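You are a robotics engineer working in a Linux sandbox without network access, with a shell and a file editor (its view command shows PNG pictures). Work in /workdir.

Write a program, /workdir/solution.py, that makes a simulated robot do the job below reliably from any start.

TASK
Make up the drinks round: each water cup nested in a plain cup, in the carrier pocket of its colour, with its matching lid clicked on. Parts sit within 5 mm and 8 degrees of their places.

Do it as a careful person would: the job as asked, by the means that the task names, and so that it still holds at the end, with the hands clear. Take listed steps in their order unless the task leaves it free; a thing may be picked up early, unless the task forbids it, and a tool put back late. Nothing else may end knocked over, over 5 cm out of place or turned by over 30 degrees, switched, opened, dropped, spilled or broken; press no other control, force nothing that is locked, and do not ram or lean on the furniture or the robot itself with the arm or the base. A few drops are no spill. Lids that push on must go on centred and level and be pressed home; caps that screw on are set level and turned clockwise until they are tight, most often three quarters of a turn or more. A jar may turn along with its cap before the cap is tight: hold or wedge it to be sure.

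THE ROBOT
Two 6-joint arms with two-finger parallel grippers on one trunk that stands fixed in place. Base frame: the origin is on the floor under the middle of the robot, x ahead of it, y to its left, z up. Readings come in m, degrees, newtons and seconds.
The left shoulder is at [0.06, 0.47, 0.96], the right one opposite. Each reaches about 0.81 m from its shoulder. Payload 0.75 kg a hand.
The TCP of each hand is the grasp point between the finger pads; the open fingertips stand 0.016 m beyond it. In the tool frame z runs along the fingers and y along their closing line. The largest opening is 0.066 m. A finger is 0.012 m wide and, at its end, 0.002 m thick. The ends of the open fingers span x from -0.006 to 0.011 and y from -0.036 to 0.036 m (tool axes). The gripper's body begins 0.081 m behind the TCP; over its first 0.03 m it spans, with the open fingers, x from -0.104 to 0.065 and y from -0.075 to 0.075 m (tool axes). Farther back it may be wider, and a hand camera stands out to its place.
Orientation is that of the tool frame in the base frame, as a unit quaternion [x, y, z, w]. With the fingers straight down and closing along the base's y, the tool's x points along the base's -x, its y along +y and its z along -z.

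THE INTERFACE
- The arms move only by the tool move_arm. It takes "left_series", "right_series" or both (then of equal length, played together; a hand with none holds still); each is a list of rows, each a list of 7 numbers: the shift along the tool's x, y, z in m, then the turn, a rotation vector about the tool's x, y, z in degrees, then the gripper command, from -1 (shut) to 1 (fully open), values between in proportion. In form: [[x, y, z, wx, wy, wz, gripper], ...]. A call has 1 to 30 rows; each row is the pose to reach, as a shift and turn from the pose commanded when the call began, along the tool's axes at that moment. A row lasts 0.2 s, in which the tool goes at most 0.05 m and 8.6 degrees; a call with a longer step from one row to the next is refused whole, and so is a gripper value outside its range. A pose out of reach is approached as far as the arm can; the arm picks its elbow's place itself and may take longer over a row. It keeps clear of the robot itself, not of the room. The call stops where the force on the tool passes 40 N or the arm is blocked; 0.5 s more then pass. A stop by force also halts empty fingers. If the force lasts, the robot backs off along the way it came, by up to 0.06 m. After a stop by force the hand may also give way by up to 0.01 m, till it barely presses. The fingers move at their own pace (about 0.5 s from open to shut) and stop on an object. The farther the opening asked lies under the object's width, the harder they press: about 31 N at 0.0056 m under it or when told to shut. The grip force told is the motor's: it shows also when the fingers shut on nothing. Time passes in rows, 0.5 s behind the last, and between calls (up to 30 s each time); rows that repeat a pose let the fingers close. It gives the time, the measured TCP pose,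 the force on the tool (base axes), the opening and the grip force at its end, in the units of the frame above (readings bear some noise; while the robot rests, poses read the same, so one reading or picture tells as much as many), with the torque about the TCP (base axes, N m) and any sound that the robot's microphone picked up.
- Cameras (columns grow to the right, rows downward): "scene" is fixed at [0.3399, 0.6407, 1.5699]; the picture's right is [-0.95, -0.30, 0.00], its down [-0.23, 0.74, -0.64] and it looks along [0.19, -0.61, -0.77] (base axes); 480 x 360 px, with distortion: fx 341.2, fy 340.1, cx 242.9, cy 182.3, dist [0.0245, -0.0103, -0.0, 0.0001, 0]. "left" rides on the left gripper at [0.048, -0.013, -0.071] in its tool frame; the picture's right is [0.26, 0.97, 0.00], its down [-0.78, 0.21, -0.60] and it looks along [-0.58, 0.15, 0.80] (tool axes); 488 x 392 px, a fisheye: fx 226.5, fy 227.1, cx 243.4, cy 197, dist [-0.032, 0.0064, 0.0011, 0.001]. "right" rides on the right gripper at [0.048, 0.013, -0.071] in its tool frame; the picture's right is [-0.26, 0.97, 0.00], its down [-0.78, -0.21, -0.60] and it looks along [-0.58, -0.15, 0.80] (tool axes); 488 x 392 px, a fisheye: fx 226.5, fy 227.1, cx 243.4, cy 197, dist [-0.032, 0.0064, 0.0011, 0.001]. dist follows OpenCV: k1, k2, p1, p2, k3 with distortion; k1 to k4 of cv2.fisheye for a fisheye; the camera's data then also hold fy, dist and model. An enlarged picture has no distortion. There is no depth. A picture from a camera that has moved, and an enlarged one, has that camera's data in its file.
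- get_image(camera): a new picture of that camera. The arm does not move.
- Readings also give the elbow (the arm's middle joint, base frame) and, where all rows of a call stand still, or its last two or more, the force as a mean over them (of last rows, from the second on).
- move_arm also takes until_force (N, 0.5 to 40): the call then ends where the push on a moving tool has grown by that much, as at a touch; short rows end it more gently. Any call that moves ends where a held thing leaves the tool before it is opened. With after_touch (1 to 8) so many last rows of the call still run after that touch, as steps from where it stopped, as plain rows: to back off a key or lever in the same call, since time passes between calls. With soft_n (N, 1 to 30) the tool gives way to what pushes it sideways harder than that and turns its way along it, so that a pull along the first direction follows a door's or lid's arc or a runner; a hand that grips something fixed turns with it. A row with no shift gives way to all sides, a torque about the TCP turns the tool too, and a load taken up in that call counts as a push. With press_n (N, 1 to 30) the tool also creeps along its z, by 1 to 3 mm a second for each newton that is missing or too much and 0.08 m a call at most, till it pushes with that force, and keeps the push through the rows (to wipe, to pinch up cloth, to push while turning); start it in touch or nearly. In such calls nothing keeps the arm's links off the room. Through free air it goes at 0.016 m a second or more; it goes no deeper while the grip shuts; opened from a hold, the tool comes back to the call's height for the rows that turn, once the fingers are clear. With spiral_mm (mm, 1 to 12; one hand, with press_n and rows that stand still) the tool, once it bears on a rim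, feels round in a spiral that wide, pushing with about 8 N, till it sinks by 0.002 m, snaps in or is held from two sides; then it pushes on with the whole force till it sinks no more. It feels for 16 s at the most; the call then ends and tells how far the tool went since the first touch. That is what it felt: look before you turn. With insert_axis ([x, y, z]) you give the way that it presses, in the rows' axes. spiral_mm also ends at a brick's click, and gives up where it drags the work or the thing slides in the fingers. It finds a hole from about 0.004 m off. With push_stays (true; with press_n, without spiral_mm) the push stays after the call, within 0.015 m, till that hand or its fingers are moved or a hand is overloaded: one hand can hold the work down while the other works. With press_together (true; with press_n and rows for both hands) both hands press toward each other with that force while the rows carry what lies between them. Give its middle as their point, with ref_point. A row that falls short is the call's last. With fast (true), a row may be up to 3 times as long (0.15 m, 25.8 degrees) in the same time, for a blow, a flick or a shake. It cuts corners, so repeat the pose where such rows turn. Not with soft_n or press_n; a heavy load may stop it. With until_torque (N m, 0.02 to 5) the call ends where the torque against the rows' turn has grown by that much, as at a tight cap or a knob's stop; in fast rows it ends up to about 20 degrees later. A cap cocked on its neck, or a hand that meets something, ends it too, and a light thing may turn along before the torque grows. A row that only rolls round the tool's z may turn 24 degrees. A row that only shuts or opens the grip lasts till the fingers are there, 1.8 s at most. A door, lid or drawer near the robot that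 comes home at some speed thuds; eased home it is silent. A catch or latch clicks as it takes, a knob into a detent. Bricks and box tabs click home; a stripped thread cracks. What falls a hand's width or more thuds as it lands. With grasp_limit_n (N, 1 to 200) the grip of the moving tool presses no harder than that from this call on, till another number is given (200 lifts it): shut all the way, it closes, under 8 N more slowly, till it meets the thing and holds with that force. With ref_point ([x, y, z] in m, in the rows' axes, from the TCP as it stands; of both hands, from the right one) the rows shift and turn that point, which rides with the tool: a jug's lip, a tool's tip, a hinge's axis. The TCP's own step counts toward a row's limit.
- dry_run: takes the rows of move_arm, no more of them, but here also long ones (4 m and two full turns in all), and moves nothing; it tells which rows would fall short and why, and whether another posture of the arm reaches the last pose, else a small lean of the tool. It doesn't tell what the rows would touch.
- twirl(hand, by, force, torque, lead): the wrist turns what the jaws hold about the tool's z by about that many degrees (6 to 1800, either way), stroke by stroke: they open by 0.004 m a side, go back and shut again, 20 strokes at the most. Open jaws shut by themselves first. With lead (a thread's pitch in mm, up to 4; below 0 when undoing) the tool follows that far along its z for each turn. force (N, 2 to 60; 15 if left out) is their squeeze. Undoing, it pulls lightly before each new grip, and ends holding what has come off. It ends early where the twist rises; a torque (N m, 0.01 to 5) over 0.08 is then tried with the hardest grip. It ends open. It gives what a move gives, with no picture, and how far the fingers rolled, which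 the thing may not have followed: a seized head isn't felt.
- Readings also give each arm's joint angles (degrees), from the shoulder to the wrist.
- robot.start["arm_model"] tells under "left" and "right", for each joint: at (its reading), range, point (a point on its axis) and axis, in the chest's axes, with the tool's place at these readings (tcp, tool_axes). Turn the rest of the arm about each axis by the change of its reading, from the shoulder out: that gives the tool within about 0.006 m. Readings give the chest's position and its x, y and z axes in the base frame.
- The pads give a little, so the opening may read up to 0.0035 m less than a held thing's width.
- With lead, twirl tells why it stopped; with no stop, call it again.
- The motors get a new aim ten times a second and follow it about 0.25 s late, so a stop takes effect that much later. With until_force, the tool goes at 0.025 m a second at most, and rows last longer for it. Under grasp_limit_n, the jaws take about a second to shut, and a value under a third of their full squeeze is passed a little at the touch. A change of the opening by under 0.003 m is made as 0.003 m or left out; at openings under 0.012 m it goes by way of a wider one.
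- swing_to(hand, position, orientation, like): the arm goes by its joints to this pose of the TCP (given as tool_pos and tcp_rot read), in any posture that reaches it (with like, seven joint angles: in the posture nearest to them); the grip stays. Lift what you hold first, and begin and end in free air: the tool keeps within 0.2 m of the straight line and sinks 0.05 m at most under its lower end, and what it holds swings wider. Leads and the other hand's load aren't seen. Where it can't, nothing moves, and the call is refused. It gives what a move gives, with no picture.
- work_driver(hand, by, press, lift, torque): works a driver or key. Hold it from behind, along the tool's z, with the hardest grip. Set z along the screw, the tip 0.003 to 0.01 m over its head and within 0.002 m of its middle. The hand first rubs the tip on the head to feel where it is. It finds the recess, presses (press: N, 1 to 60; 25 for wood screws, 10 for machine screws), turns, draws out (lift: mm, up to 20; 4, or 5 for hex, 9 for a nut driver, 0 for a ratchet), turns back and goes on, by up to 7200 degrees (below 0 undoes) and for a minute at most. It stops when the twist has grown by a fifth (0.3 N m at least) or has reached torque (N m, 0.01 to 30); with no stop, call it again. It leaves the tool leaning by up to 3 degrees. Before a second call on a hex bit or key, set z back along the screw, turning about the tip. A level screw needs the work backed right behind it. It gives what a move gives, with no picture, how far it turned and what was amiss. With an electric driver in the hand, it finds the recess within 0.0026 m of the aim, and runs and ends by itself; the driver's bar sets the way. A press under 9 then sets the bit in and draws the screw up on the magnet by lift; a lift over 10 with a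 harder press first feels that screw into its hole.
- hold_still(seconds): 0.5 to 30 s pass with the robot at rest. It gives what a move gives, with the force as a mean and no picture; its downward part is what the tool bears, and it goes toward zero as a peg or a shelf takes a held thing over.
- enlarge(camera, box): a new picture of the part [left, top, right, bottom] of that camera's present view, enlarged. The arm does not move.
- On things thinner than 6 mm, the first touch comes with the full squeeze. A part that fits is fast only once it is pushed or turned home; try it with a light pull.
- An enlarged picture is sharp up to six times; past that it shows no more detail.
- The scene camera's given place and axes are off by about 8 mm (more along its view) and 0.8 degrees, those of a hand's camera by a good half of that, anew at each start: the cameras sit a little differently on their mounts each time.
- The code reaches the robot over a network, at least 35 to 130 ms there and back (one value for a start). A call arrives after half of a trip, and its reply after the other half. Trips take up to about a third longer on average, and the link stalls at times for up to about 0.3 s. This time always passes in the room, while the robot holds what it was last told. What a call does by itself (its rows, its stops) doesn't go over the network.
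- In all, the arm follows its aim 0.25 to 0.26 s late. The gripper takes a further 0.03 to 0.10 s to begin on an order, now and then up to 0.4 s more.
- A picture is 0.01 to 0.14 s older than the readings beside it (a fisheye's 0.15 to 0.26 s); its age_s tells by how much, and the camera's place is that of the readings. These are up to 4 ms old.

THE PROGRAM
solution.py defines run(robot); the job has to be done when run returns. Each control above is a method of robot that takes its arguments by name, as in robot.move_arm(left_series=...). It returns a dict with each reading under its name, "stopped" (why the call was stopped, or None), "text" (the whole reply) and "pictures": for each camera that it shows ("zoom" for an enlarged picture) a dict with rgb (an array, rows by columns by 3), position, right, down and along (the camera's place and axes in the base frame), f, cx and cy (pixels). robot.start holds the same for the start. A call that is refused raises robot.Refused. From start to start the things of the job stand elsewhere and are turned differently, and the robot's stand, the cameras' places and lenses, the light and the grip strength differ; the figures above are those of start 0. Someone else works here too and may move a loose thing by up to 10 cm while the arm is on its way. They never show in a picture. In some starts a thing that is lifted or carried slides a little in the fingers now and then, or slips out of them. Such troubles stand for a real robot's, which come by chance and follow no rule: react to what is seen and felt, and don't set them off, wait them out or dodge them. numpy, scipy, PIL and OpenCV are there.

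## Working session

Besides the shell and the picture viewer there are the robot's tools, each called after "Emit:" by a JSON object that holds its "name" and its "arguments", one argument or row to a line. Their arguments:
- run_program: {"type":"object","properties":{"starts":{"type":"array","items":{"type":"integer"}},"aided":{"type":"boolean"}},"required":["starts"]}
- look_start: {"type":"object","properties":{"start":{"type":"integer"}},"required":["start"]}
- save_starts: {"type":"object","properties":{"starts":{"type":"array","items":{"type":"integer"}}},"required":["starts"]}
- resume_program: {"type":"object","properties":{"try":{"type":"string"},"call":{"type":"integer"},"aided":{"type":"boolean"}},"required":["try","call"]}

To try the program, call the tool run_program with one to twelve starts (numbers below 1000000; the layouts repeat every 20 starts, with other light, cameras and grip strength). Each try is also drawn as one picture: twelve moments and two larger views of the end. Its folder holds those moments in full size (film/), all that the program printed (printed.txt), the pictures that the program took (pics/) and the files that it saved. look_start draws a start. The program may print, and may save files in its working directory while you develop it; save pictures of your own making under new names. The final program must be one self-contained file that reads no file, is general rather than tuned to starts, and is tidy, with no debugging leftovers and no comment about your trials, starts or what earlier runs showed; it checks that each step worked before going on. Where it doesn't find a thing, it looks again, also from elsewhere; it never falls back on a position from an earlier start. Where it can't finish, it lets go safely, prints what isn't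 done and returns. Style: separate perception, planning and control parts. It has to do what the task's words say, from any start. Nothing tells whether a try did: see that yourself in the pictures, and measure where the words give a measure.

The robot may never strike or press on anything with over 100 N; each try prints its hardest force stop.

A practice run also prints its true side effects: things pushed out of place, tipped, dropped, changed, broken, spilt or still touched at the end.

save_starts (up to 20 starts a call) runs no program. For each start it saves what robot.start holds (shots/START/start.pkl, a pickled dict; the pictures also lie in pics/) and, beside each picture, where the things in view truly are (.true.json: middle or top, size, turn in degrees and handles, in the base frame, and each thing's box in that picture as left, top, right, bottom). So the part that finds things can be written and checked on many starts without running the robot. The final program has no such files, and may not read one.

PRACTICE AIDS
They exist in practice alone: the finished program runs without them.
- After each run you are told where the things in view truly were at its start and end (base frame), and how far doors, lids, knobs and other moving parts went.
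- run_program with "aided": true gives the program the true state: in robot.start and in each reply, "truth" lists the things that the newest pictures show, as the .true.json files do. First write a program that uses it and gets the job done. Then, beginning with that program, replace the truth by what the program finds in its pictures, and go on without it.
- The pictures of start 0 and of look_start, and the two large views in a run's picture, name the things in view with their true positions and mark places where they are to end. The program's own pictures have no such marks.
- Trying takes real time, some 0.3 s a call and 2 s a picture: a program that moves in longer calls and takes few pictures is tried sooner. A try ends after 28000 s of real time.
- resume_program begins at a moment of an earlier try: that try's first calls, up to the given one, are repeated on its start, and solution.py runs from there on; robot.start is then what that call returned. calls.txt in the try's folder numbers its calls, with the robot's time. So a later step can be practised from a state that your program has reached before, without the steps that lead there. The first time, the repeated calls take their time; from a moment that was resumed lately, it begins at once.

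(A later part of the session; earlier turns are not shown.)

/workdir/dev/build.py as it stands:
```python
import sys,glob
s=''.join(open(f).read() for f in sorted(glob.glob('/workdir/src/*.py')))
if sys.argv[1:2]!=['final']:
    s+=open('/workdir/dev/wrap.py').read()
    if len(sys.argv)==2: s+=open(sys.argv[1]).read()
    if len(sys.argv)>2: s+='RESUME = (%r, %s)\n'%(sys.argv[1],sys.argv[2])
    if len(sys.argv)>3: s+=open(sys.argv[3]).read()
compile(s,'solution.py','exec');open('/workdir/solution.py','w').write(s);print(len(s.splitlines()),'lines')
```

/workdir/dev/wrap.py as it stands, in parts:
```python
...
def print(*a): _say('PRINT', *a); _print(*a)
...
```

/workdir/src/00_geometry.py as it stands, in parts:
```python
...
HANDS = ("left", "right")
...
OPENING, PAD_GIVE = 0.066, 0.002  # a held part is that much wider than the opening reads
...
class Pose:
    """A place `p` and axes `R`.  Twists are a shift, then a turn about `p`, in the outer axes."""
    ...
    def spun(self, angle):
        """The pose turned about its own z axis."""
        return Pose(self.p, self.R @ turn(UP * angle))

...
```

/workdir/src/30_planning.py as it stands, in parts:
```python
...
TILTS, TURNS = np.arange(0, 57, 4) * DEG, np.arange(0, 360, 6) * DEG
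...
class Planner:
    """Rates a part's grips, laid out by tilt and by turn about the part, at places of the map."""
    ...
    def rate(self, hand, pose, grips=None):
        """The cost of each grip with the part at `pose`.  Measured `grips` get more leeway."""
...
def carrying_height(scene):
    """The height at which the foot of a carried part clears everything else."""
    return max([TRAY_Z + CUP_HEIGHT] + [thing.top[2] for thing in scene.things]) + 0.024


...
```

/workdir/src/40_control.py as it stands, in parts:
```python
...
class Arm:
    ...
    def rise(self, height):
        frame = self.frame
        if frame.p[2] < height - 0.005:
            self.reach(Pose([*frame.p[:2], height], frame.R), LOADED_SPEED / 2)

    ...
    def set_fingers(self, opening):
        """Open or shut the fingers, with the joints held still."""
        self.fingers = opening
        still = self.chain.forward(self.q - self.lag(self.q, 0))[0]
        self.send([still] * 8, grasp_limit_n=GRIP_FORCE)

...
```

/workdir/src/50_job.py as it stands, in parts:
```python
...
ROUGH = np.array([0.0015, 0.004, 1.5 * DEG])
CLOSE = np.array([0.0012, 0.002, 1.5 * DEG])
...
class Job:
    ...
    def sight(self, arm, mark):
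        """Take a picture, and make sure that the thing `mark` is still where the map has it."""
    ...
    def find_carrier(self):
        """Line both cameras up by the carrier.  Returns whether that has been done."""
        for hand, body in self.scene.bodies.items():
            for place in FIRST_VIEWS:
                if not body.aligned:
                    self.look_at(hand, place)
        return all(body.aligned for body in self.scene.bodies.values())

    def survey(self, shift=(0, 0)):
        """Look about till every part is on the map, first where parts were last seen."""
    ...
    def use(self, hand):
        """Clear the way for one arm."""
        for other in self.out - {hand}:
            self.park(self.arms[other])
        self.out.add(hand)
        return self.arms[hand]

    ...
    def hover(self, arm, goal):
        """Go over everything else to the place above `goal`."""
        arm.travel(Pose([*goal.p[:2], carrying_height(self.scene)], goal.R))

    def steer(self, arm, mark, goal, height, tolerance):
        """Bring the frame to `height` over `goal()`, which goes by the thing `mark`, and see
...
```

Emit:
{"name": "run_program", "arguments": {
  "starts": [0,10,1,2,3,4],
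  "aided": true
}}

```text
start 0: the program ran to its end; ended at 131 s after 74 calls; force stops 0; side effects: round blue broken; round outer3 broken; round outer4 broken; picture: runs/013_start0/film.png
truly, at the start (base frame, m): cup carrier middle [0.579, 0.005, 0.771], turned -87.0 degrees; plain cup middle [0.642, 0.281, 0.786], turned -171.0 degrees; water cup middle [0.526, -0.237, 0.786], turned 39.0 degrees; plain cup middle [0.577, 0.372, 0.786], turned -165.0 degrees; water cup middle [0.412, -0.281, 0.786], turned 9.0 degrees; plain cup middle [0.404, 0.285, 0.786], turned 178.0 degrees; water cup middle [0.641, -0.276, 0.786], turned 31.0 degrees; plain cup middle [0.441, 0.38, 0.786], turned -153.0 degrees; water cup middle [0.616, -0.162, 0.786], turned -177.0 degrees; cup lid middle [0.512, 0.167, 0.763], turned -91.0 degrees; cup lid middle [0.423, 0.193, 0.763], turned -89.0 degrees; cup lid middle [0.428, -0.077, 0.763], turned -89.0 degrees; cup lid middle [0.425, 0.103, 0.763], turned -89.0 degrees; drinks tray middle [0.534, 0.06, 0.754], turned -89.0 degrees
truly, at the end (base frame, m): cup carrier middle [0.579, 0.005, 0.771], turned -87.0 degrees; plain cup middle [0.642, 0.281, 0.786], turned -171.0 degrees; water cup middle [0.526, -0.237, 0.786], turned 39.0 degrees; plain cup middle [0.577, 0.372, 0.786], turned -165.0 degrees; water cup middle [0.415, -0.277, 0.786], turned 8.0 degrees; plain cup middle [0.407, 0.285, 0.786], turned 178.0 degrees; water cup middle [0.641, -0.276, 0.786], turned 31.0 degrees; plain cup middle [0.443, 0.38, 0.786], turned -152.0 degrees; water cup middle [0.616, -0.162, 0.786], turned -177.0 degrees; cup lid middle [0.512, 0.167, 0.763], turned -91.0 degrees; cup lid middle [0.423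, 0.193, 0.763], turned -89.0 degrees; cup lid middle [0.428, -0.077, 0.763], turned -89.0 degrees; cup lid middle [0.425, 0.103, 0.763], turned -89.0 degrees; drinks tray middle [0.534, 0.06, 0.754], turned -89.0 degrees
plain 10 58:58.1/1.5,58.1/1.2 55:54.2/1.3!,54.2/1.1 52:51.4/3.0!,51.4/3.4 48:49.3/4.9,49.3/4.0 45:46.0/6.0,46.0/6.4 42:43.3/7.5,43.2/6.5crack
plain 30 58:56.5/2.1!,59.2/0.0 55:55.7/1.7!,55.7/1.3 52:52.6/1.8!,51.1/1.2 48:49.0/2.4!,49.0/1.6crack
blue  30 58:57.0/2.2!,57.0/2.1 55:55.9/3.3!,55.7/10.4 52:52.8/7.6,52.8/6.9 48:50.6/11.6,50.6/12.2 45:47.8/15.5,47.8/15.3 42:44.9/17.3,44.9/17.0crack
calls 74 looks 14 robot time 130.7 wall 150

start 10: the program ran to its end; ended at 136 s after 72 calls; force stops 0; side effects: round red broken; round outer3 broken; round outer4 broken; picture: runs/013_start10/film.png
truly, at the start (base frame, m): cup carrier middle [0.586, -0.052, 0.771], turned -88.0 degrees; plain cup middle [0.617, 0.132, 0.786], turned -89.0 degrees; water cup middle [0.495, -0.341, 0.786], turned 129.0 degrees; plain cup middle [0.587, 0.279, 0.786], turned 46.0 degrees; water cup middle [0.54, -0.228, 0.786], turned 109.0 degrees; plain cup middle [0.523, 0.138, 0.786], turned -107.0 degrees; water cup middle [0.591, -0.35, 0.786], turned -116.0 degrees; plain cup middle [0.473, 0.285, 0.786], turned 90.0 degrees; water cup middle [0.654, -0.249, 0.786], turned -105.0 degrees; cup lid middle [0.435, -0.103, 0.763], turned -88.0 degrees; cup lid middle [0.415, 0.182, 0.763], turned -4.0 degrees; cup lid middle [0.439, -0.193, 0.763], turned -88.0 degrees; cup lid middle [0.432, -0.013, 0.763], turned -88.0 degrees; drinks tray middle [0.541, -0.054, 0.754], turned -88.0 degrees
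truly, at the end (base frame, m): cup carrier middle [0.586, -0.052, 0.771], turned -88.0 degrees; plain cup middle [0.617, 0.132, 0.786], turned -89.0 degrees; water cup middle [0.501, -0.34, 0.786], turned 130.0 degrees; plain cup middle [0.587, 0.279, 0.786], turned 46.0 degrees; water cup middle [0.54, -0.228, 0.786], turned 109.0 degrees; plain cup middle [0.526, 0.138, 0.786], turned -107.0 degrees; water cup middle [0.591, -0.35, 0.786], turned -116.0 degrees; plain cup middle [0.481, 0.281, 0.786], turned 91.0 degrees; water cup middle [0.654, -0.249, 0.786], turned -105.0 degrees; cup lid middle [0.435, -0.103, 0.763], turned -88.0 degrees; cup lid middle [0.415, 0.182, 0.763], turned -4.0 degrees; cup lid middle [0.439, -0.193, 0.763], turned -88.0 degrees; cup lid middle [0.432, -0.013, 0.763], turned -88.0 degrees; drinks tray middle [0.541, -0.054, 0.754], turned -88.0 degrees; drinks leaflet middle [0.853, -0.148, 0.883], turned -85.0 degrees
plain 10 58:57.2/0.9,57.2/0.8 55:55.4/1.4!,54.7/0.8 52:51.5/2.3!,51.5/3.0 48:48.6/5.2,48.6/4.7 45:45.7/2.4!,41.4/16.6crack
plain 30 58:58.0/0.1,58.0/0.4 55:54.0/1.5,54.0/1.8 52:50.0/3.7!,50.0/4.1 48:49.7/2.2!,48.6/2.3crack
red w 30 58:56.9/2.4,56.9/2.6 55:55.4/3.3!,55.1/4.8 52:52.6/7.6!,52.6/7.8 48:50.0/11.8,50.0/12.3 45:47.2/14.3,47.2/14.1 42:44.6/16.6,44.6/16.4crack
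calls 72 looks 14 robot time 136.2 wall 150

start 1: the program ran to its end; ended at 134 s after 74 calls; force stops 0; side effects: round outer3 broken; round outer4 broken; picture: runs/013_start1/film.png
truly, at the start (base frame, m): cup carrier middle [0.53, 0.014, 0.771], turned -89.0 degrees; plain cup middle [0.6, 0.163, 0.786], turned -15.0 degrees; water cup middle [0.391, -0.295, 0.786], turned 2.0 degrees; plain cup middle [0.512, 0.31, 0.786], turned 140.0 degrees; water cup middle [0.476, -0.21, 0.786], turned -72.0 degrees; plain cup middle [0.471, 0.185, 0.786], turned -161.0 degrees; water cup middle [0.544, -0.314, 0.786], turned -3.0 degrees; plain cup middle [0.396, 0.291, 0.786], turned 164.0 degrees; water cup middle [0.577, -0.144, 0.786], turned -84.0 degrees; cup lid middle [0.377, -0.034, 0.763], turned -89.0 degrees; cup lid middle [0.374, 0.146, 0.763], turned -89.0 degrees; cup lid middle [0.372, -0.178, 0.763], turned -165.0 degrees; cup lid middle [0.376, 0.056, 0.763], turned -89.0 degrees; drinks tray middle [0.485, 0.013, 0.754], turned -89.0 degrees
truly, at the end (base frame, m): cup carrier middle [0.53, 0.014, 0.771], turned -89.0 degrees; plain cup middle [0.6, 0.163, 0.786], turned -15.0 degrees; water cup middle [0.4, -0.293, 0.786], turned -1.0 degrees; plain cup middle [0.512, 0.31, 0.786], turned 140.0 degrees; water cup middle [0.476, -0.21, 0.786], turned -72.0 degrees; plain cup middle [0.47, 0.183, 0.786], turned -161.0 degrees; water cup middle [0.544, -0.314, 0.786], turned -3.0 degrees; plain cup middle [0.397, 0.291, 0.786], turned 163.0 degrees; water cup middle [0.577, -0.144, 0.786], turned -84.0 degrees; cup lid middle [0.377, -0.034, 0.763], turned -89.0 degrees; cup lid middle [0.374, 0.146, 0.763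], turned -89.0 degrees; cup lid middle [0.372, -0.178, 0.763], turned -165.0 degrees; cup lid middle [0.376, 0.056, 0.763], turned -89.0 degrees; drinks tray middle [0.485, 0.013, 0.754], turned -89.0 degrees
plain 10 58:57.7/0.0,58.1/1.1 55:54.2/1.5!,54.2/1.4 52:52.2/2.3!,52.2/2.2 48:49.3/2.4!,48.6/2.2crack
plain 30 58:58.4/1.3,58.4/0.0 55:55.3/1.5!,54.9/1.7 52:52.8/1.5!,52.2/3.4 48:49.3/2.6!,48.6/2.7crack
red w 30 58:58.1/0.7,58.1/1.7 55:56.0/3.0!,56.0/3.7 52:52.8/6.4,52.8/6.5 48:51.1/10.5,51.1/10.4 45:49.0/16.5,48.6/16.3 42:47.6/18.9,47.6/19.3 39:47.6/19.4,47.6/19.4 35:47.6/19.2,47.6/19.7
calls 74 looks 14 robot time 133.6 wall 157

start 2: the program ran to its end; ended at 164 s after 90 calls; force stops 0; side effects: round outer3 broken; round outer4 broken; picture: runs/013_start2/film.png
truly, at the start (base frame, m): cup carrier middle [0.476, -0.055, 0.771], turned -90.0 degrees; plain cup middle [0.526, 0.097, 0.786], turned 154.0 degrees; water cup middle [0.367, -0.342, 0.786], turned 7.0 degrees; plain cup middle [0.504, 0.25, 0.786], turned -90.0 degrees; water cup middle [0.387, -0.256, 0.786], turned -90.0 degrees; plain cup middle [0.297, 0.21, 0.786], turned -8.0 degrees; water cup middle [0.495, -0.394, 0.786], turned -112.0 degrees; plain cup middle [0.412, 0.253, 0.786], turned 134.0 degrees; water cup middle [0.549, -0.259, 0.786], turned 127.0 degrees; cup lid middle [0.319, 0.098, 0.763], turned 48.0 degrees; cup lid middle [0.424, 0.13, 0.763], turned 179.0 degrees; cup lid middle [0.323, -0.191, 0.763], turned -90.0 degrees; cup lid middle [0.322, -0.011, 0.763], turned -90.0 degrees; drinks tray middle [0.431, -0.055, 0.754], turned -90.0 degrees
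truly, at the end (base frame, m): cup carrier middle [0.476, -0.055, 0.771], turned -90.0 degrees; plain cup middle [0.526, 0.097, 0.786], turned 154.0 degrees; water cup middle [0.367, -0.338, 0.786], turned 7.0 degrees; plain cup middle [0.504, 0.25, 0.786], turned -90.0 degrees; water cup middle [0.387, -0.256, 0.786], turned -90.0 degrees; plain cup middle [0.302, 0.201, 0.786], turned -7.0 degrees; water cup middle [0.495, -0.394, 0.786], turned -112.0 degrees; plain cup middle [0.417, 0.247, 0.786], turned 134.0 degrees; water cup middle [0.549, -0.259, 0.786], turned 127.0 degrees; cup lid middle [0.319, 0.098, 0.763], turned 48.0 degrees; cup lid middle [0.424, 0.13, 0.763], turned 179.0 degrees; cup lid middle [0.323, -0.191, 0.763], turned -90.0 degrees; cup lid middle [0.322, -0.011, 0.763], turned -90.0 degrees; drinks tray middle [0.431, -0.055, 0.754], turned -90.0 degrees
plain 10 58:58.1/0.1,58.1/0.7 55:55.0/0.1!,55.0/0.1 52:52.3/1.8,52.3/3.2 48:49.5/4.4,49.5/4.6 45:47.2/6.1,47.2/6.5 42:44.5/7.5,44.5/7.7 39:42.9/8.8,42.5/8.9crack
plain 30 58:57.7/0.7,57.7/0.8 55:54.6/0.2!,55.4/1.5 52:52.3/2.7!,52.3/2.7 48:49.9/2.5!,49.1/2.6 45:46.4/4.7,46.4/4.8 42:44.5/8.1,44.5/8.2 39:41.7/9.0,41.7/9.8crack
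red w 30 58:58.5/1.5,58.5/0.8 55:55.4/3.7,55.4/3.6 52:53.4/6.3,53.4/6.4 48:51.5/9.4,51.5/9.1 45:49.5/13.2,49.5/13.9 42:48.0/17.6,48.0/17.5 39:48.0/17.5,48.0/17.5 35:48.0/17.3,48.0/17.4
calls 90 looks 16 robot time 163.5 wall 192

start 3: the program ran to its end; ended at 138 s after 76 calls; force stops 0; side effects: round red broken; round outer3 broken; round outer4 broken; picture: runs/013_start3/film.png
truly, at the start (base frame, m): cup carrier middle [0.532, -0.056, 0.771], turned -91.0 degrees; plain cup middle [0.616, 0.185, 0.786], turned 170.0 degrees; water cup middle [0.406, -0.352, 0.786], turned 26.0 degrees; plain cup middle [0.612, 0.279, 0.786], turned 62.0 degrees; water cup middle [0.469, -0.254, 0.786], turned 37.0 degrees; plain cup middle [0.497, 0.191, 0.786], turned 40.0 degrees; water cup middle [0.58, -0.367, 0.786], turned -64.0 degrees; plain cup middle [0.383, 0.27, 0.786], turned -35.0 degrees; water cup middle [0.603, -0.268, 0.786], turned -153.0 degrees; cup lid middle [0.378, -0.097, 0.763], turned -91.0 degrees; cup lid middle [0.382, 0.083, 0.763], turned -91.0 degrees; cup lid middle [0.375, -0.187, 0.763], turned -91.0 degrees; cup lid middle [0.38, -0.007, 0.763], turned -91.0 degrees; drinks tray middle [0.487, -0.054, 0.754], turned -91.0 degrees
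truly, at the end (base frame, m): cup carrier middle [0.532, -0.056, 0.771], turned -91.0 degrees; plain cup middle [0.616, 0.185, 0.786], turned 170.0 degrees; water cup middle [0.41, -0.353, 0.786], turned 26.0 degrees; plain cup middle [0.612, 0.279, 0.786], turned 62.0 degrees; water cup middle [0.469, -0.254, 0.786], turned 37.0 degrees; plain cup middle [0.501, 0.191, 0.786], turned 38.0 degrees; water cup middle [0.58, -0.367, 0.786], turned -64.0 degrees; plain cup middle [0.388, 0.268, 0.786], turned -35.0 degrees; water cup middle [0.603, -0.268, 0.786], turned -153.0 degrees; cup lid middle [0.378, -0.097, 0.763], turned -91.0 degrees; cup lid middle [0.382, 0.083, 0.763], turned -91.0 degrees; cup lid middle [0.375, -0.187, 0.763], turned -91.0 degrees; cup lid middle [0.38, -0.007, 0.763], turned -91.0 degrees; drinks tray middle [0.487, -0.054, 0.754], turned -91.0 degrees
plain 10 58:57.5/1.1,57.5/0.7 55:53.5/1.8!,53.5/1.7 52:51.5/2.5!,51.5/3.3 48:49.0/4.7,49.0/4.8 45:45.7/6.9,45.7/6.4 42:43.2/8.2,43.0/7.4crack
plain 30 58:56.3/0.6!,58.3/5.4 55:55.3/7.5,53.0/2.2 52:51.0/3.5!,51.0/2.9 48:47.0/6.4!,47.0/6.2 45:46.2/2.3!,40.5/15.5crack
red w 30 58:56.5/1.6,56.5/1.8 55:55.5/2.9!,55.5/3.4 52:50.0/11.2!,50.0/11.7 48:50.0/12.1,50.0/12.0 45:47.5/16.9,47.5/16.1 42:44.5/19.3,44.5/20.3crack
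calls 76 looks 14 robot time 137.7 wall 155

start 4: the program ran to its end; ended at 73 s after 40 calls; force stops 0; side effects: round outer4 broken; picture: runs/013_start4/film.png
truly, at the start (base frame, m): cup carrier middle [0.548, 0.013, 0.771], turned -90.0 degrees; plain cup middle [0.603, 0.187, 0.786], turned 77.0 degrees; water cup middle [0.422, -0.262, 0.786], turned 173.0 degrees; plain cup middle [0.544, 0.291, 0.786], turned -124.0 degrees; water cup middle [0.457, -0.186, 0.786], turned -90.0 degrees; plain cup middle [0.484, 0.168, 0.786], turned 2.0 degrees; water cup middle [0.574, -0.319, 0.786], turned 125.0 degrees; plain cup middle [0.392, 0.344, 0.786], turned 50.0 degrees; water cup middle [0.631, -0.138, 0.786], turned -177.0 degrees; cup lid middle [0.395, -0.031, 0.763], turned -90.0 degrees; cup lid middle [0.385, 0.188, 0.763], turned -67.0 degrees; cup lid middle [0.394, -0.121, 0.763], turned -90.0 degrees; cup lid middle [0.395, 0.059, 0.763], turned -90.0 degrees; drinks tray middle [0.503, 0.014, 0.754], turned -90.0 degrees
truly, at the end (base frame, m): cup carrier middle [0.548, 0.013, 0.771], turned -90.0 degrees; plain cup middle [0.603, 0.187, 0.786], turned 77.0 degrees; water cup middle [0.422, -0.262, 0.786], turned 173.0 degrees; plain cup middle [0.544, 0.291, 0.786], turned -124.0 degrees; water cup middle [0.457, -0.186, 0.786], turned -90.0 degrees; plain cup middle [0.502, 0.228, 0.786], turned -5.0 degrees; water cup middle [0.574, -0.319, 0.786], turned 125.0 degrees; plain cup middle [0.401, 0.342, 0.786], turned 50.0 degrees; water cup middle [0.631, -0.138, 0.786], turned -177.0 degrees; cup lid middle [0.395, -0.031, 0.763], turned -90.0 degrees; cup lid middle [0.385, 0.188, 0.763], turned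 -67.0 degrees; cup lid middle [0.394, -0.121, 0.763], turned -90.0 degrees; cup lid middle [0.395, 0.059, 0.763], turned -90.0 degrees; drinks tray middle [0.503, 0.014, 0.754], turned -90.0 degrees; drinks leaflet middle [0.823, 0.077, 0.883], turned -90.0 degrees
plain 10 58:57.2/0.7!,57.2/0.9 55:54.5/1.3!,54.7/1.1 52:51.7/2.5!,51.7/2.3 48:49.0/4.7,49.0/5.5 45:46.3/6.7,46.3/6.7 42:43.9/9.0,43.6/7.5crack
e, lambda s, *a, **k: f(g, s, *a, **k))
                                                                  ~^^^^^^^^^^^^^^^
  File "solution.py", line 1866, in _
    g(s, arm, mark, goal, h, tol); d = goal().shifted(h * UP).twist_to(arm.frame)
    ~^^^^^^^^^^^^^^^^^^^^^^^^^^^^
  File "solution.py", line 1590, in steer
    self.sight(arm, mark)
    ~~~~~~~~~~^^^^^^^^^^^
  File "solution.py", line 1533, in sight
    raise Setback(f"the {mark} has moved")
<run_path>.Setback: the plain cup has moved

calls 40 looks 10 robot time 72.7 wall 76
```

View /workdir/pics/m.png

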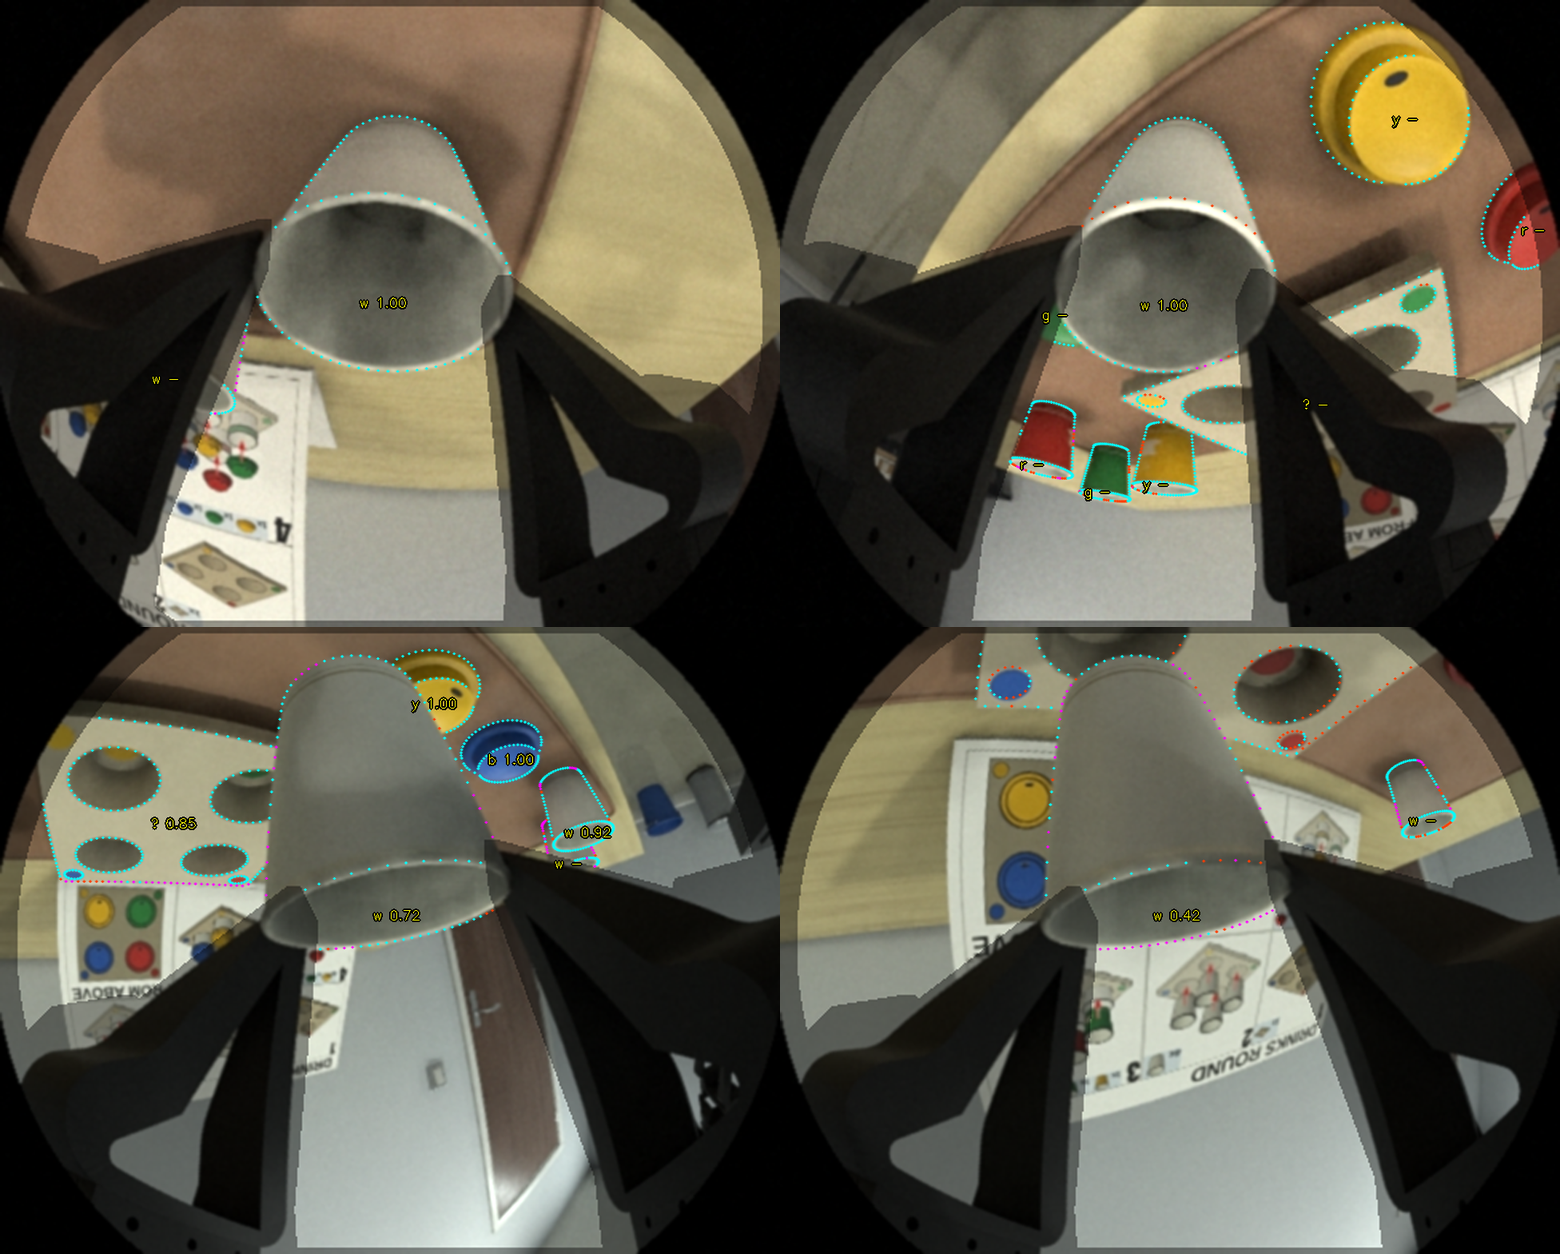

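```bash
cd /workdir/dev; cat > e5.py <<'E'
def fresh(job,R):
    job.find_carrier(); job.survey(); scene=job.scene
    def sf(arm,w):
        try: arm.set_fingers(w); return ''
        except Setback: return '!'
    for (ask,lim) in ((52,4),(49,4),(0,2.5),(52,7)):
      for _ in range(3):
       try:
        job.survey()
        thing=sorted([t for t in scene.loose if str(t)=='plain cup' and not hasattr(t,'used')],key=lambda t:t.pose.p[0])[0]
        P=Planner(scene,thing,0); T=np.array([P.rate(h,thing.pose) for h in HANDS]); h,ti,sp=np.unravel_index(T.argmin(),T.shape)
        arm=job.use(HANDS[h]); arm.grip=Pose([0,0,0]).spun(TURNS[sp])@P.grips[ti]; arm.fingers=OPENING; yaw=thing.pose.yaw
        goal=lambda:Pose(thing.pose.p).spun(yaw)
        job.hover(arm,goal()); job.sight(arm,thing); job.steer(arm,thing,goal,.024,2*ROUGH); job.steer(arm,thing,goal,0,1.5*CLOSE)
        out=[]; globals()['GRIP_FORCE']=lim; k=arm.hand; thing.used=1
        for rep in range(5):
            st=sf(arm,ask/1000); a=arm.reply; r=R.hold_still(seconds=1.0)
            out.append('%.1f/%.1f%s,%.1f/%.1f%s'%(a[k+'_opening']*1e3,a[k+'_finger_force'],st,r[k+'_opening']*1e3,r[k+'_finger_force'],a.get('heard') or r.get('heard') or ''))
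            sf(arm,OPENING)
            if 'crack' in out[-1]: break
        print(ask,lim,' '.join(out))
        arm.rise(carrying_height(scene)); break
       except Setback as e: print(e); arm.rise(carrying_height(scene))
E
python3 build.py e5.py
```

```text
1931 lines
```

Emit:
{"name": "run_program", "arguments": {
  "starts": [0,10,1,3],
  "aided": true
}}

```text
start 0: the program ran to its end; ended at 207 s after 105 calls; force stops 0; side effects: none; picture: runs/014_start0/film.png
truly, at the start (base frame, m): cup carrier middle [0.579, 0.005, 0.771], turned -87.0 degrees; plain cup middle [0.642, 0.281, 0.786], turned -171.0 degrees; water cup middle [0.526, -0.237, 0.786], turned 39.0 degrees; plain cup middle [0.577, 0.372, 0.786], turned -165.0 degrees; water cup middle [0.412, -0.281, 0.786], turned 9.0 degrees; plain cup middle [0.404, 0.285, 0.786], turned 178.0 degrees; water cup middle [0.641, -0.276, 0.786], turned 31.0 degrees; plain cup middle [0.441, 0.38, 0.786], turned -153.0 degrees; water cup middle [0.616, -0.162, 0.786], turned -177.0 degrees; cup lid middle [0.512, 0.167, 0.763], turned -91.0 degrees; cup lid middle [0.423, 0.193, 0.763], turned -89.0 degrees; cup lid middle [0.428, -0.077, 0.763], turned -89.0 degrees; cup lid middle [0.425, 0.103, 0.763], turned -89.0 degrees; drinks tray middle [0.534, 0.06, 0.754], turned -89.0 degrees
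truly, at the end (base frame, m): cup carrier middle [0.579, 0.005, 0.771], turned -87.0 degrees; plain cup middle [0.644, 0.278, 0.786], turned -171.0 degrees; water cup middle [0.526, -0.237, 0.786], turned 39.0 degrees; plain cup middle [0.58, 0.37, 0.786], turned -164.0 degrees; water cup middle [0.412, -0.281, 0.786], turned 9.0 degrees; plain cup middle [0.406, 0.284, 0.786], turned 178.0 degrees; water cup middle [0.641, -0.276, 0.786], turned 31.0 degrees; plain cup middle [0.446, 0.375, 0.786], turned -149.0 degrees; water cup middle [0.616, -0.162, 0.786], turned -177.0 degrees; cup lid middle [0.512, 0.167, 0.763], turned -91.0 degrees; cup lid middle [0.423, 0.193, 0.763], turned -89.0 degrees; cup lid middle [0.428, -0.077, 0.763], turned -89.0 degrees; cup lid middle [0.425, 0.103, 0.763], turned -89.0 degrees; drinks leaflet middle [0.827, 0.114, 0.883], turned -90.0 degrees; drinks tray middle [0.533, 0.06, 0.754], turned -89.0 degrees
52 4 54.4/2.3,53.8/1.4 53.8/1.8,53.8/1.8 52.6/2.2,52.4/2.2 53.2/2.2,52.6/1.8 52.7/2.8,52.7/2.4
49 4 52.0/4.2,51.5/3.0 50.6/9.4,50.8/3.5 53.8/2.3,53.8/1.5 54.2/2.4,54.1/1.4 52.3/8.9,51.0/4.0
0 2.5 50.4/8.3,50.6/3.2 52.6/2.3,52.6/2.1 50.6/10.6,51.1/3.3 52.7/2.5,52.7/2.6 54.2/1.7,54.2/2.3
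52 7 52.4/3.0,52.3/3.1 52.6/2.7,52.4/2.7 52.3/2.8,52.2/2.9 52.3/6.0,48.5/18.3 51.6/2.7!,51.7/2.7
calls 105 looks 17 robot time 207.1 wall 254

start 10: the program ran to its end; ended at 234 s after 115 calls; force stops 0; side effects: none; picture: runs/014_start10/film.png
truly, at the start (base frame, m): cup carrier middle [0.586, -0.052, 0.771], turned -88.0 degrees; plain cup middle [0.617, 0.132, 0.786], turned -89.0 degrees; water cup middle [0.495, -0.341, 0.786], turned 129.0 degrees; plain cup middle [0.587, 0.279, 0.786], turned 46.0 degrees; water cup middle [0.54, -0.228, 0.786], turned 109.0 degrees; plain cup middle [0.523, 0.138, 0.786], turned -107.0 degrees; water cup middle [0.591, -0.35, 0.786], turned -116.0 degrees; plain cup middle [0.473, 0.285, 0.786], turned 90.0 degrees; water cup middle [0.654, -0.249, 0.786], turned -105.0 degrees; cup lid middle [0.435, -0.103, 0.763], turned -88.0 degrees; cup lid middle [0.415, 0.182, 0.763], turned -4.0 degrees; cup lid middle [0.439, -0.193, 0.763], turned -88.0 degrees; cup lid middle [0.432, -0.013, 0.763], turned -88.0 degrees; drinks tray middle [0.541, -0.054, 0.754], turned -88.0 degrees
truly, at the end (base frame, m): cup carrier middle [0.586, -0.052, 0.771], turned -88.0 degrees; plain cup middle [0.619, 0.13, 0.786], turned -89.0 degrees; water cup middle [0.495, -0.341, 0.786], turned 129.0 degrees; plain cup middle [0.587, 0.277, 0.786], turned 46.0 degrees; water cup middle [0.54, -0.228, 0.786], turned 109.0 degrees; plain cup middle [0.526, 0.139, 0.786], turned -107.0 degrees; water cup middle [0.591, -0.35, 0.786], turned -116.0 degrees; plain cup middle [0.419, 0.264, 0.786], turned 91.0 degrees; water cup middle [0.654, -0.249, 0.786], turned -105.0 degrees; cup lid middle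 [0.435, -0.103, 0.763], turned -88.0 degrees; cup lid middle [0.415, 0.182, 0.763], turned -4.0 degrees; cup lid middle [0.439, -0.193, 0.763], turned -88.0 degrees; cup lid middle [0.432, -0.013, 0.763], turned -88.0 degrees; drinks tray middle [0.541, -0.054, 0.754], turned -88.0 degrees; drinks leaflet middle [0.853, -0.148, 0.883], turned -85.0 degrees
the plain cup has moved
52 4 52.6/2.1!,52.6/1.6 52.2/1.4!,52.6/0.1 52.2/1.8!,52.2/1.9 52.2/2.8!,52.2/1.6 52.2/1.3!,52.2/1.4
49 4 53.3/1.8,50.8/3.9 51.8/2.4,51.8/3.2 52.9/2.3,53.3/2.5 53.6/2.6,53.6/2.4 51.8/3.9,51.5/3.1
0 2.5 51.5/9.8,50.8/3.1 51.5/8.1,51.1/3.2 49.3/8.1,48.6/5.1 51.8/2.4,51.8/2.4 51.1/9.8,51.1/2.8
52 7 52.6/2.8,52.2/1.9 52.6/2.4,52.6/2.3 52.6/7.1,51.8/0.1 51.5/2.4!,51.5/2.1 51.8/2.0!,51.8/2.3
calls 115 looks 22 robot time 233.8 wall 280

start 1: the program ran to its end; ended at 212 s after 108 calls; force stops 0; side effects: none; picture: runs/014_start1/film.png
truly, at the start (base frame, m): cup carrier middle [0.53, 0.014, 0.771], turned -89.0 degrees; plain cup middle [0.6, 0.163, 0.786], turned -15.0 degrees; water cup middle [0.391, -0.295, 0.786], turned 2.0 degrees; plain cup middle [0.512, 0.31, 0.786], turned 140.0 degrees; water cup middle [0.476, -0.21, 0.786], turned -72.0 degrees; plain cup middle [0.471, 0.185, 0.786], turned -161.0 degrees; water cup middle [0.544, -0.314, 0.786], turned -3.0 degrees; plain cup middle [0.396, 0.291, 0.786], turned 164.0 degrees; water cup middle [0.577, -0.144, 0.786], turned -84.0 degrees; cup lid middle [0.377, -0.034, 0.763], turned -89.0 degrees; cup lid middle [0.374, 0.146, 0.763], turned -89.0 degrees; cup lid middle [0.372, -0.178, 0.763], turned -165.0 degrees; cup lid middle [0.376, 0.056, 0.763], turned -89.0 degrees; drinks tray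 middle [0.485, 0.013, 0.754], turned -89.0 degrees
truly, at the end (base frame, m): cup carrier middle [0.53, 0.014, 0.771], turned -89.0 degrees; plain cup middle [0.604, 0.158, 0.786], turned -15.0 degrees; water cup middle [0.391, -0.295, 0.786], turned 2.0 degrees; plain cup middle [0.554, 0.253, 0.786], turned 136.0 degrees; water cup middle [0.476, -0.21, 0.786], turned -72.0 degrees; plain cup middle [0.476, 0.178, 0.786], turned -161.0 degrees; water cup middle [0.544, -0.314, 0.786], turned -3.0 degrees; plain cup middle [0.397, 0.285, 0.786], turned 161.0 degrees; cup lid middle [0.377, -0.034, 0.763], turned -89.0 degrees; cup lid middle [0.374, 0.146, 0.763], turned -89.0 degrees; cup lid middle [0.372, -0.178, 0.763], turned -165.0 degrees; cup lid middle [0.376, 0.056, 0.763], turned -89.0 degrees; drinks tray middle [0.485, 0.013, 0.754], turned -89.0 degrees; drinks leaflet middle [0.796, -0.016, 0.883], turned -95.0 degrees
52 4 54.2/3.1,52.8/2.7 53.6/3.1,49.7/15.6 52.5/2.3,52.5/2.2 51.1/17.6,61.6/0.1 52.5/1.7,52.5/2.0
49 4 53.6/2.5,52.5/2.7 53.2/4.0,52.5/2.4 54.2/3.2,53.2/2.9 54.9/3.7,53.6/2.0 55.3/2.0,53.6/2.7
the plain cup has moved
0 2.5 54.2/1.4,54.6/1.4 54.6/1.4,54.2/1.7 54.2/1.1,54.2/1.7 54.9/3.1,54.2/1.7 55.3/1.2,55.3/1.9
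52 7 52.5/3.5,52.2/3.0 52.5/4.3,47.9/11.9 51.8/2.3,51.8/2.1 52.2/2.1,52.2/2.1 52.2/2.6,51.8/2.0
calls 108 looks 19 robot time 211.6 wall 254

start 3: the program ran to its end; ended at 209 s after 106 calls; force stops 0; side effects: none; picture: runs/014_start3/film.png
truly, at the start (base frame, m): cup carrier middle [0.532, -0.056, 0.771], turned -91.0 degrees; plain cup middle [0.616, 0.185, 0.786], turned 170.0 degrees; water cup middle [0.406, -0.352, 0.786], turned 26.0 degrees; plain cup middle [0.612, 0.279, 0.786], turned 62.0 degrees; water cup middle [0.469, -0.254, 0.786], turned 37.0 degrees; plain cup middle [0.497, 0.191, 0.786], turned 40.0 degrees; water cup middle [0.58, -0.367, 0.786], turned -64.0 degrees; plain cup middle [0.383, 0.27, 0.786], turned -35.0 degrees; water cup middle [0.603, -0.268, 0.786], turned -153.0 degrees; cup lid middle [0.378, -0.097, 0.763], turned -91.0 degrees; cup lid middle [0.382, 0.083, 0.763], turned -91.0 degrees; cup lid middle [0.375, -0.187, 0.763], turned -91.0 degrees; cup lid middle [0.38, -0.007, 0.763], turned -91.0 degrees; drinks tray middle [0.487, -0.054, 0.754], turned -91.0 degrees
truly, at the end (base frame, m): cup carrier middle [0.532, -0.056, 0.771], turned -91.0 degrees; plain cup middle [0.62, 0.182, 0.786], turned 171.0 degrees; water cup middle [0.406, -0.352, 0.786], turned 26.0 degrees; plain cup middle [0.614, 0.276, 0.786], turned 62.0 degrees; water cup middle [0.469, -0.254, 0.786], turned 37.0 degrees; plain cup middle [0.497, 0.189, 0.786], turned 39.0 degrees; water cup middle [0.58, -0.367, 0.786], turned -64.0 degrees; plain cup middle [0.388, 0.271, 0.786], turned -37.0 degrees; water cup middle [0.603, -0.268, 0.786], turned -153.0 degrees; cup lid middle [0.378,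 -0.097, 0.763], turned -91.0 degrees; cup lid middle [0.382, 0.083, 0.763], turned -91.0 degrees; cup lid middle [0.375, -0.187, 0.763], turned -91.0 degrees; cup lid middle [0.38, -0.007, 0.763], turned -91.0 degrees; drinks leaflet middle [0.815, -0.014, 0.883], turned -88.0 degrees; drinks tray middle [0.487, -0.054, 0.754], turned -91.0 degrees
52 4 52.2/20.6!,52.0/0.1 51.2/1.6!,51.2/2.7 52.5/1.9!,52.2/1.6 51.5/1.8!,51.5/2.4 51.5/2.3!,51.5/1.7
49 4 50.3/7.1,50.8/4.0 50.0/9.2,50.0/3.9 50.0/1.0,50.5/3.6 51.0/2.3,50.8/3.5 49.5/6.6,49.3/4.5
0 2.5 49.3/9.0,49.5/4.3 54.0/1.9,54.0/1.3 52.5/2.5,52.5/1.7 52.0/1.5,52.2/2.7 49.8/2.0,48.8/10.4
52 7 52.2/2.0,52.2/2.7 52.0/4.4,51.5/3.1 52.5/1.7!,52.2/2.2 51.5/2.2!,51.5/1.7 51.2/0.1,51.2/0.1
calls 106 looks 17 robot time 208.7 wall 249
```

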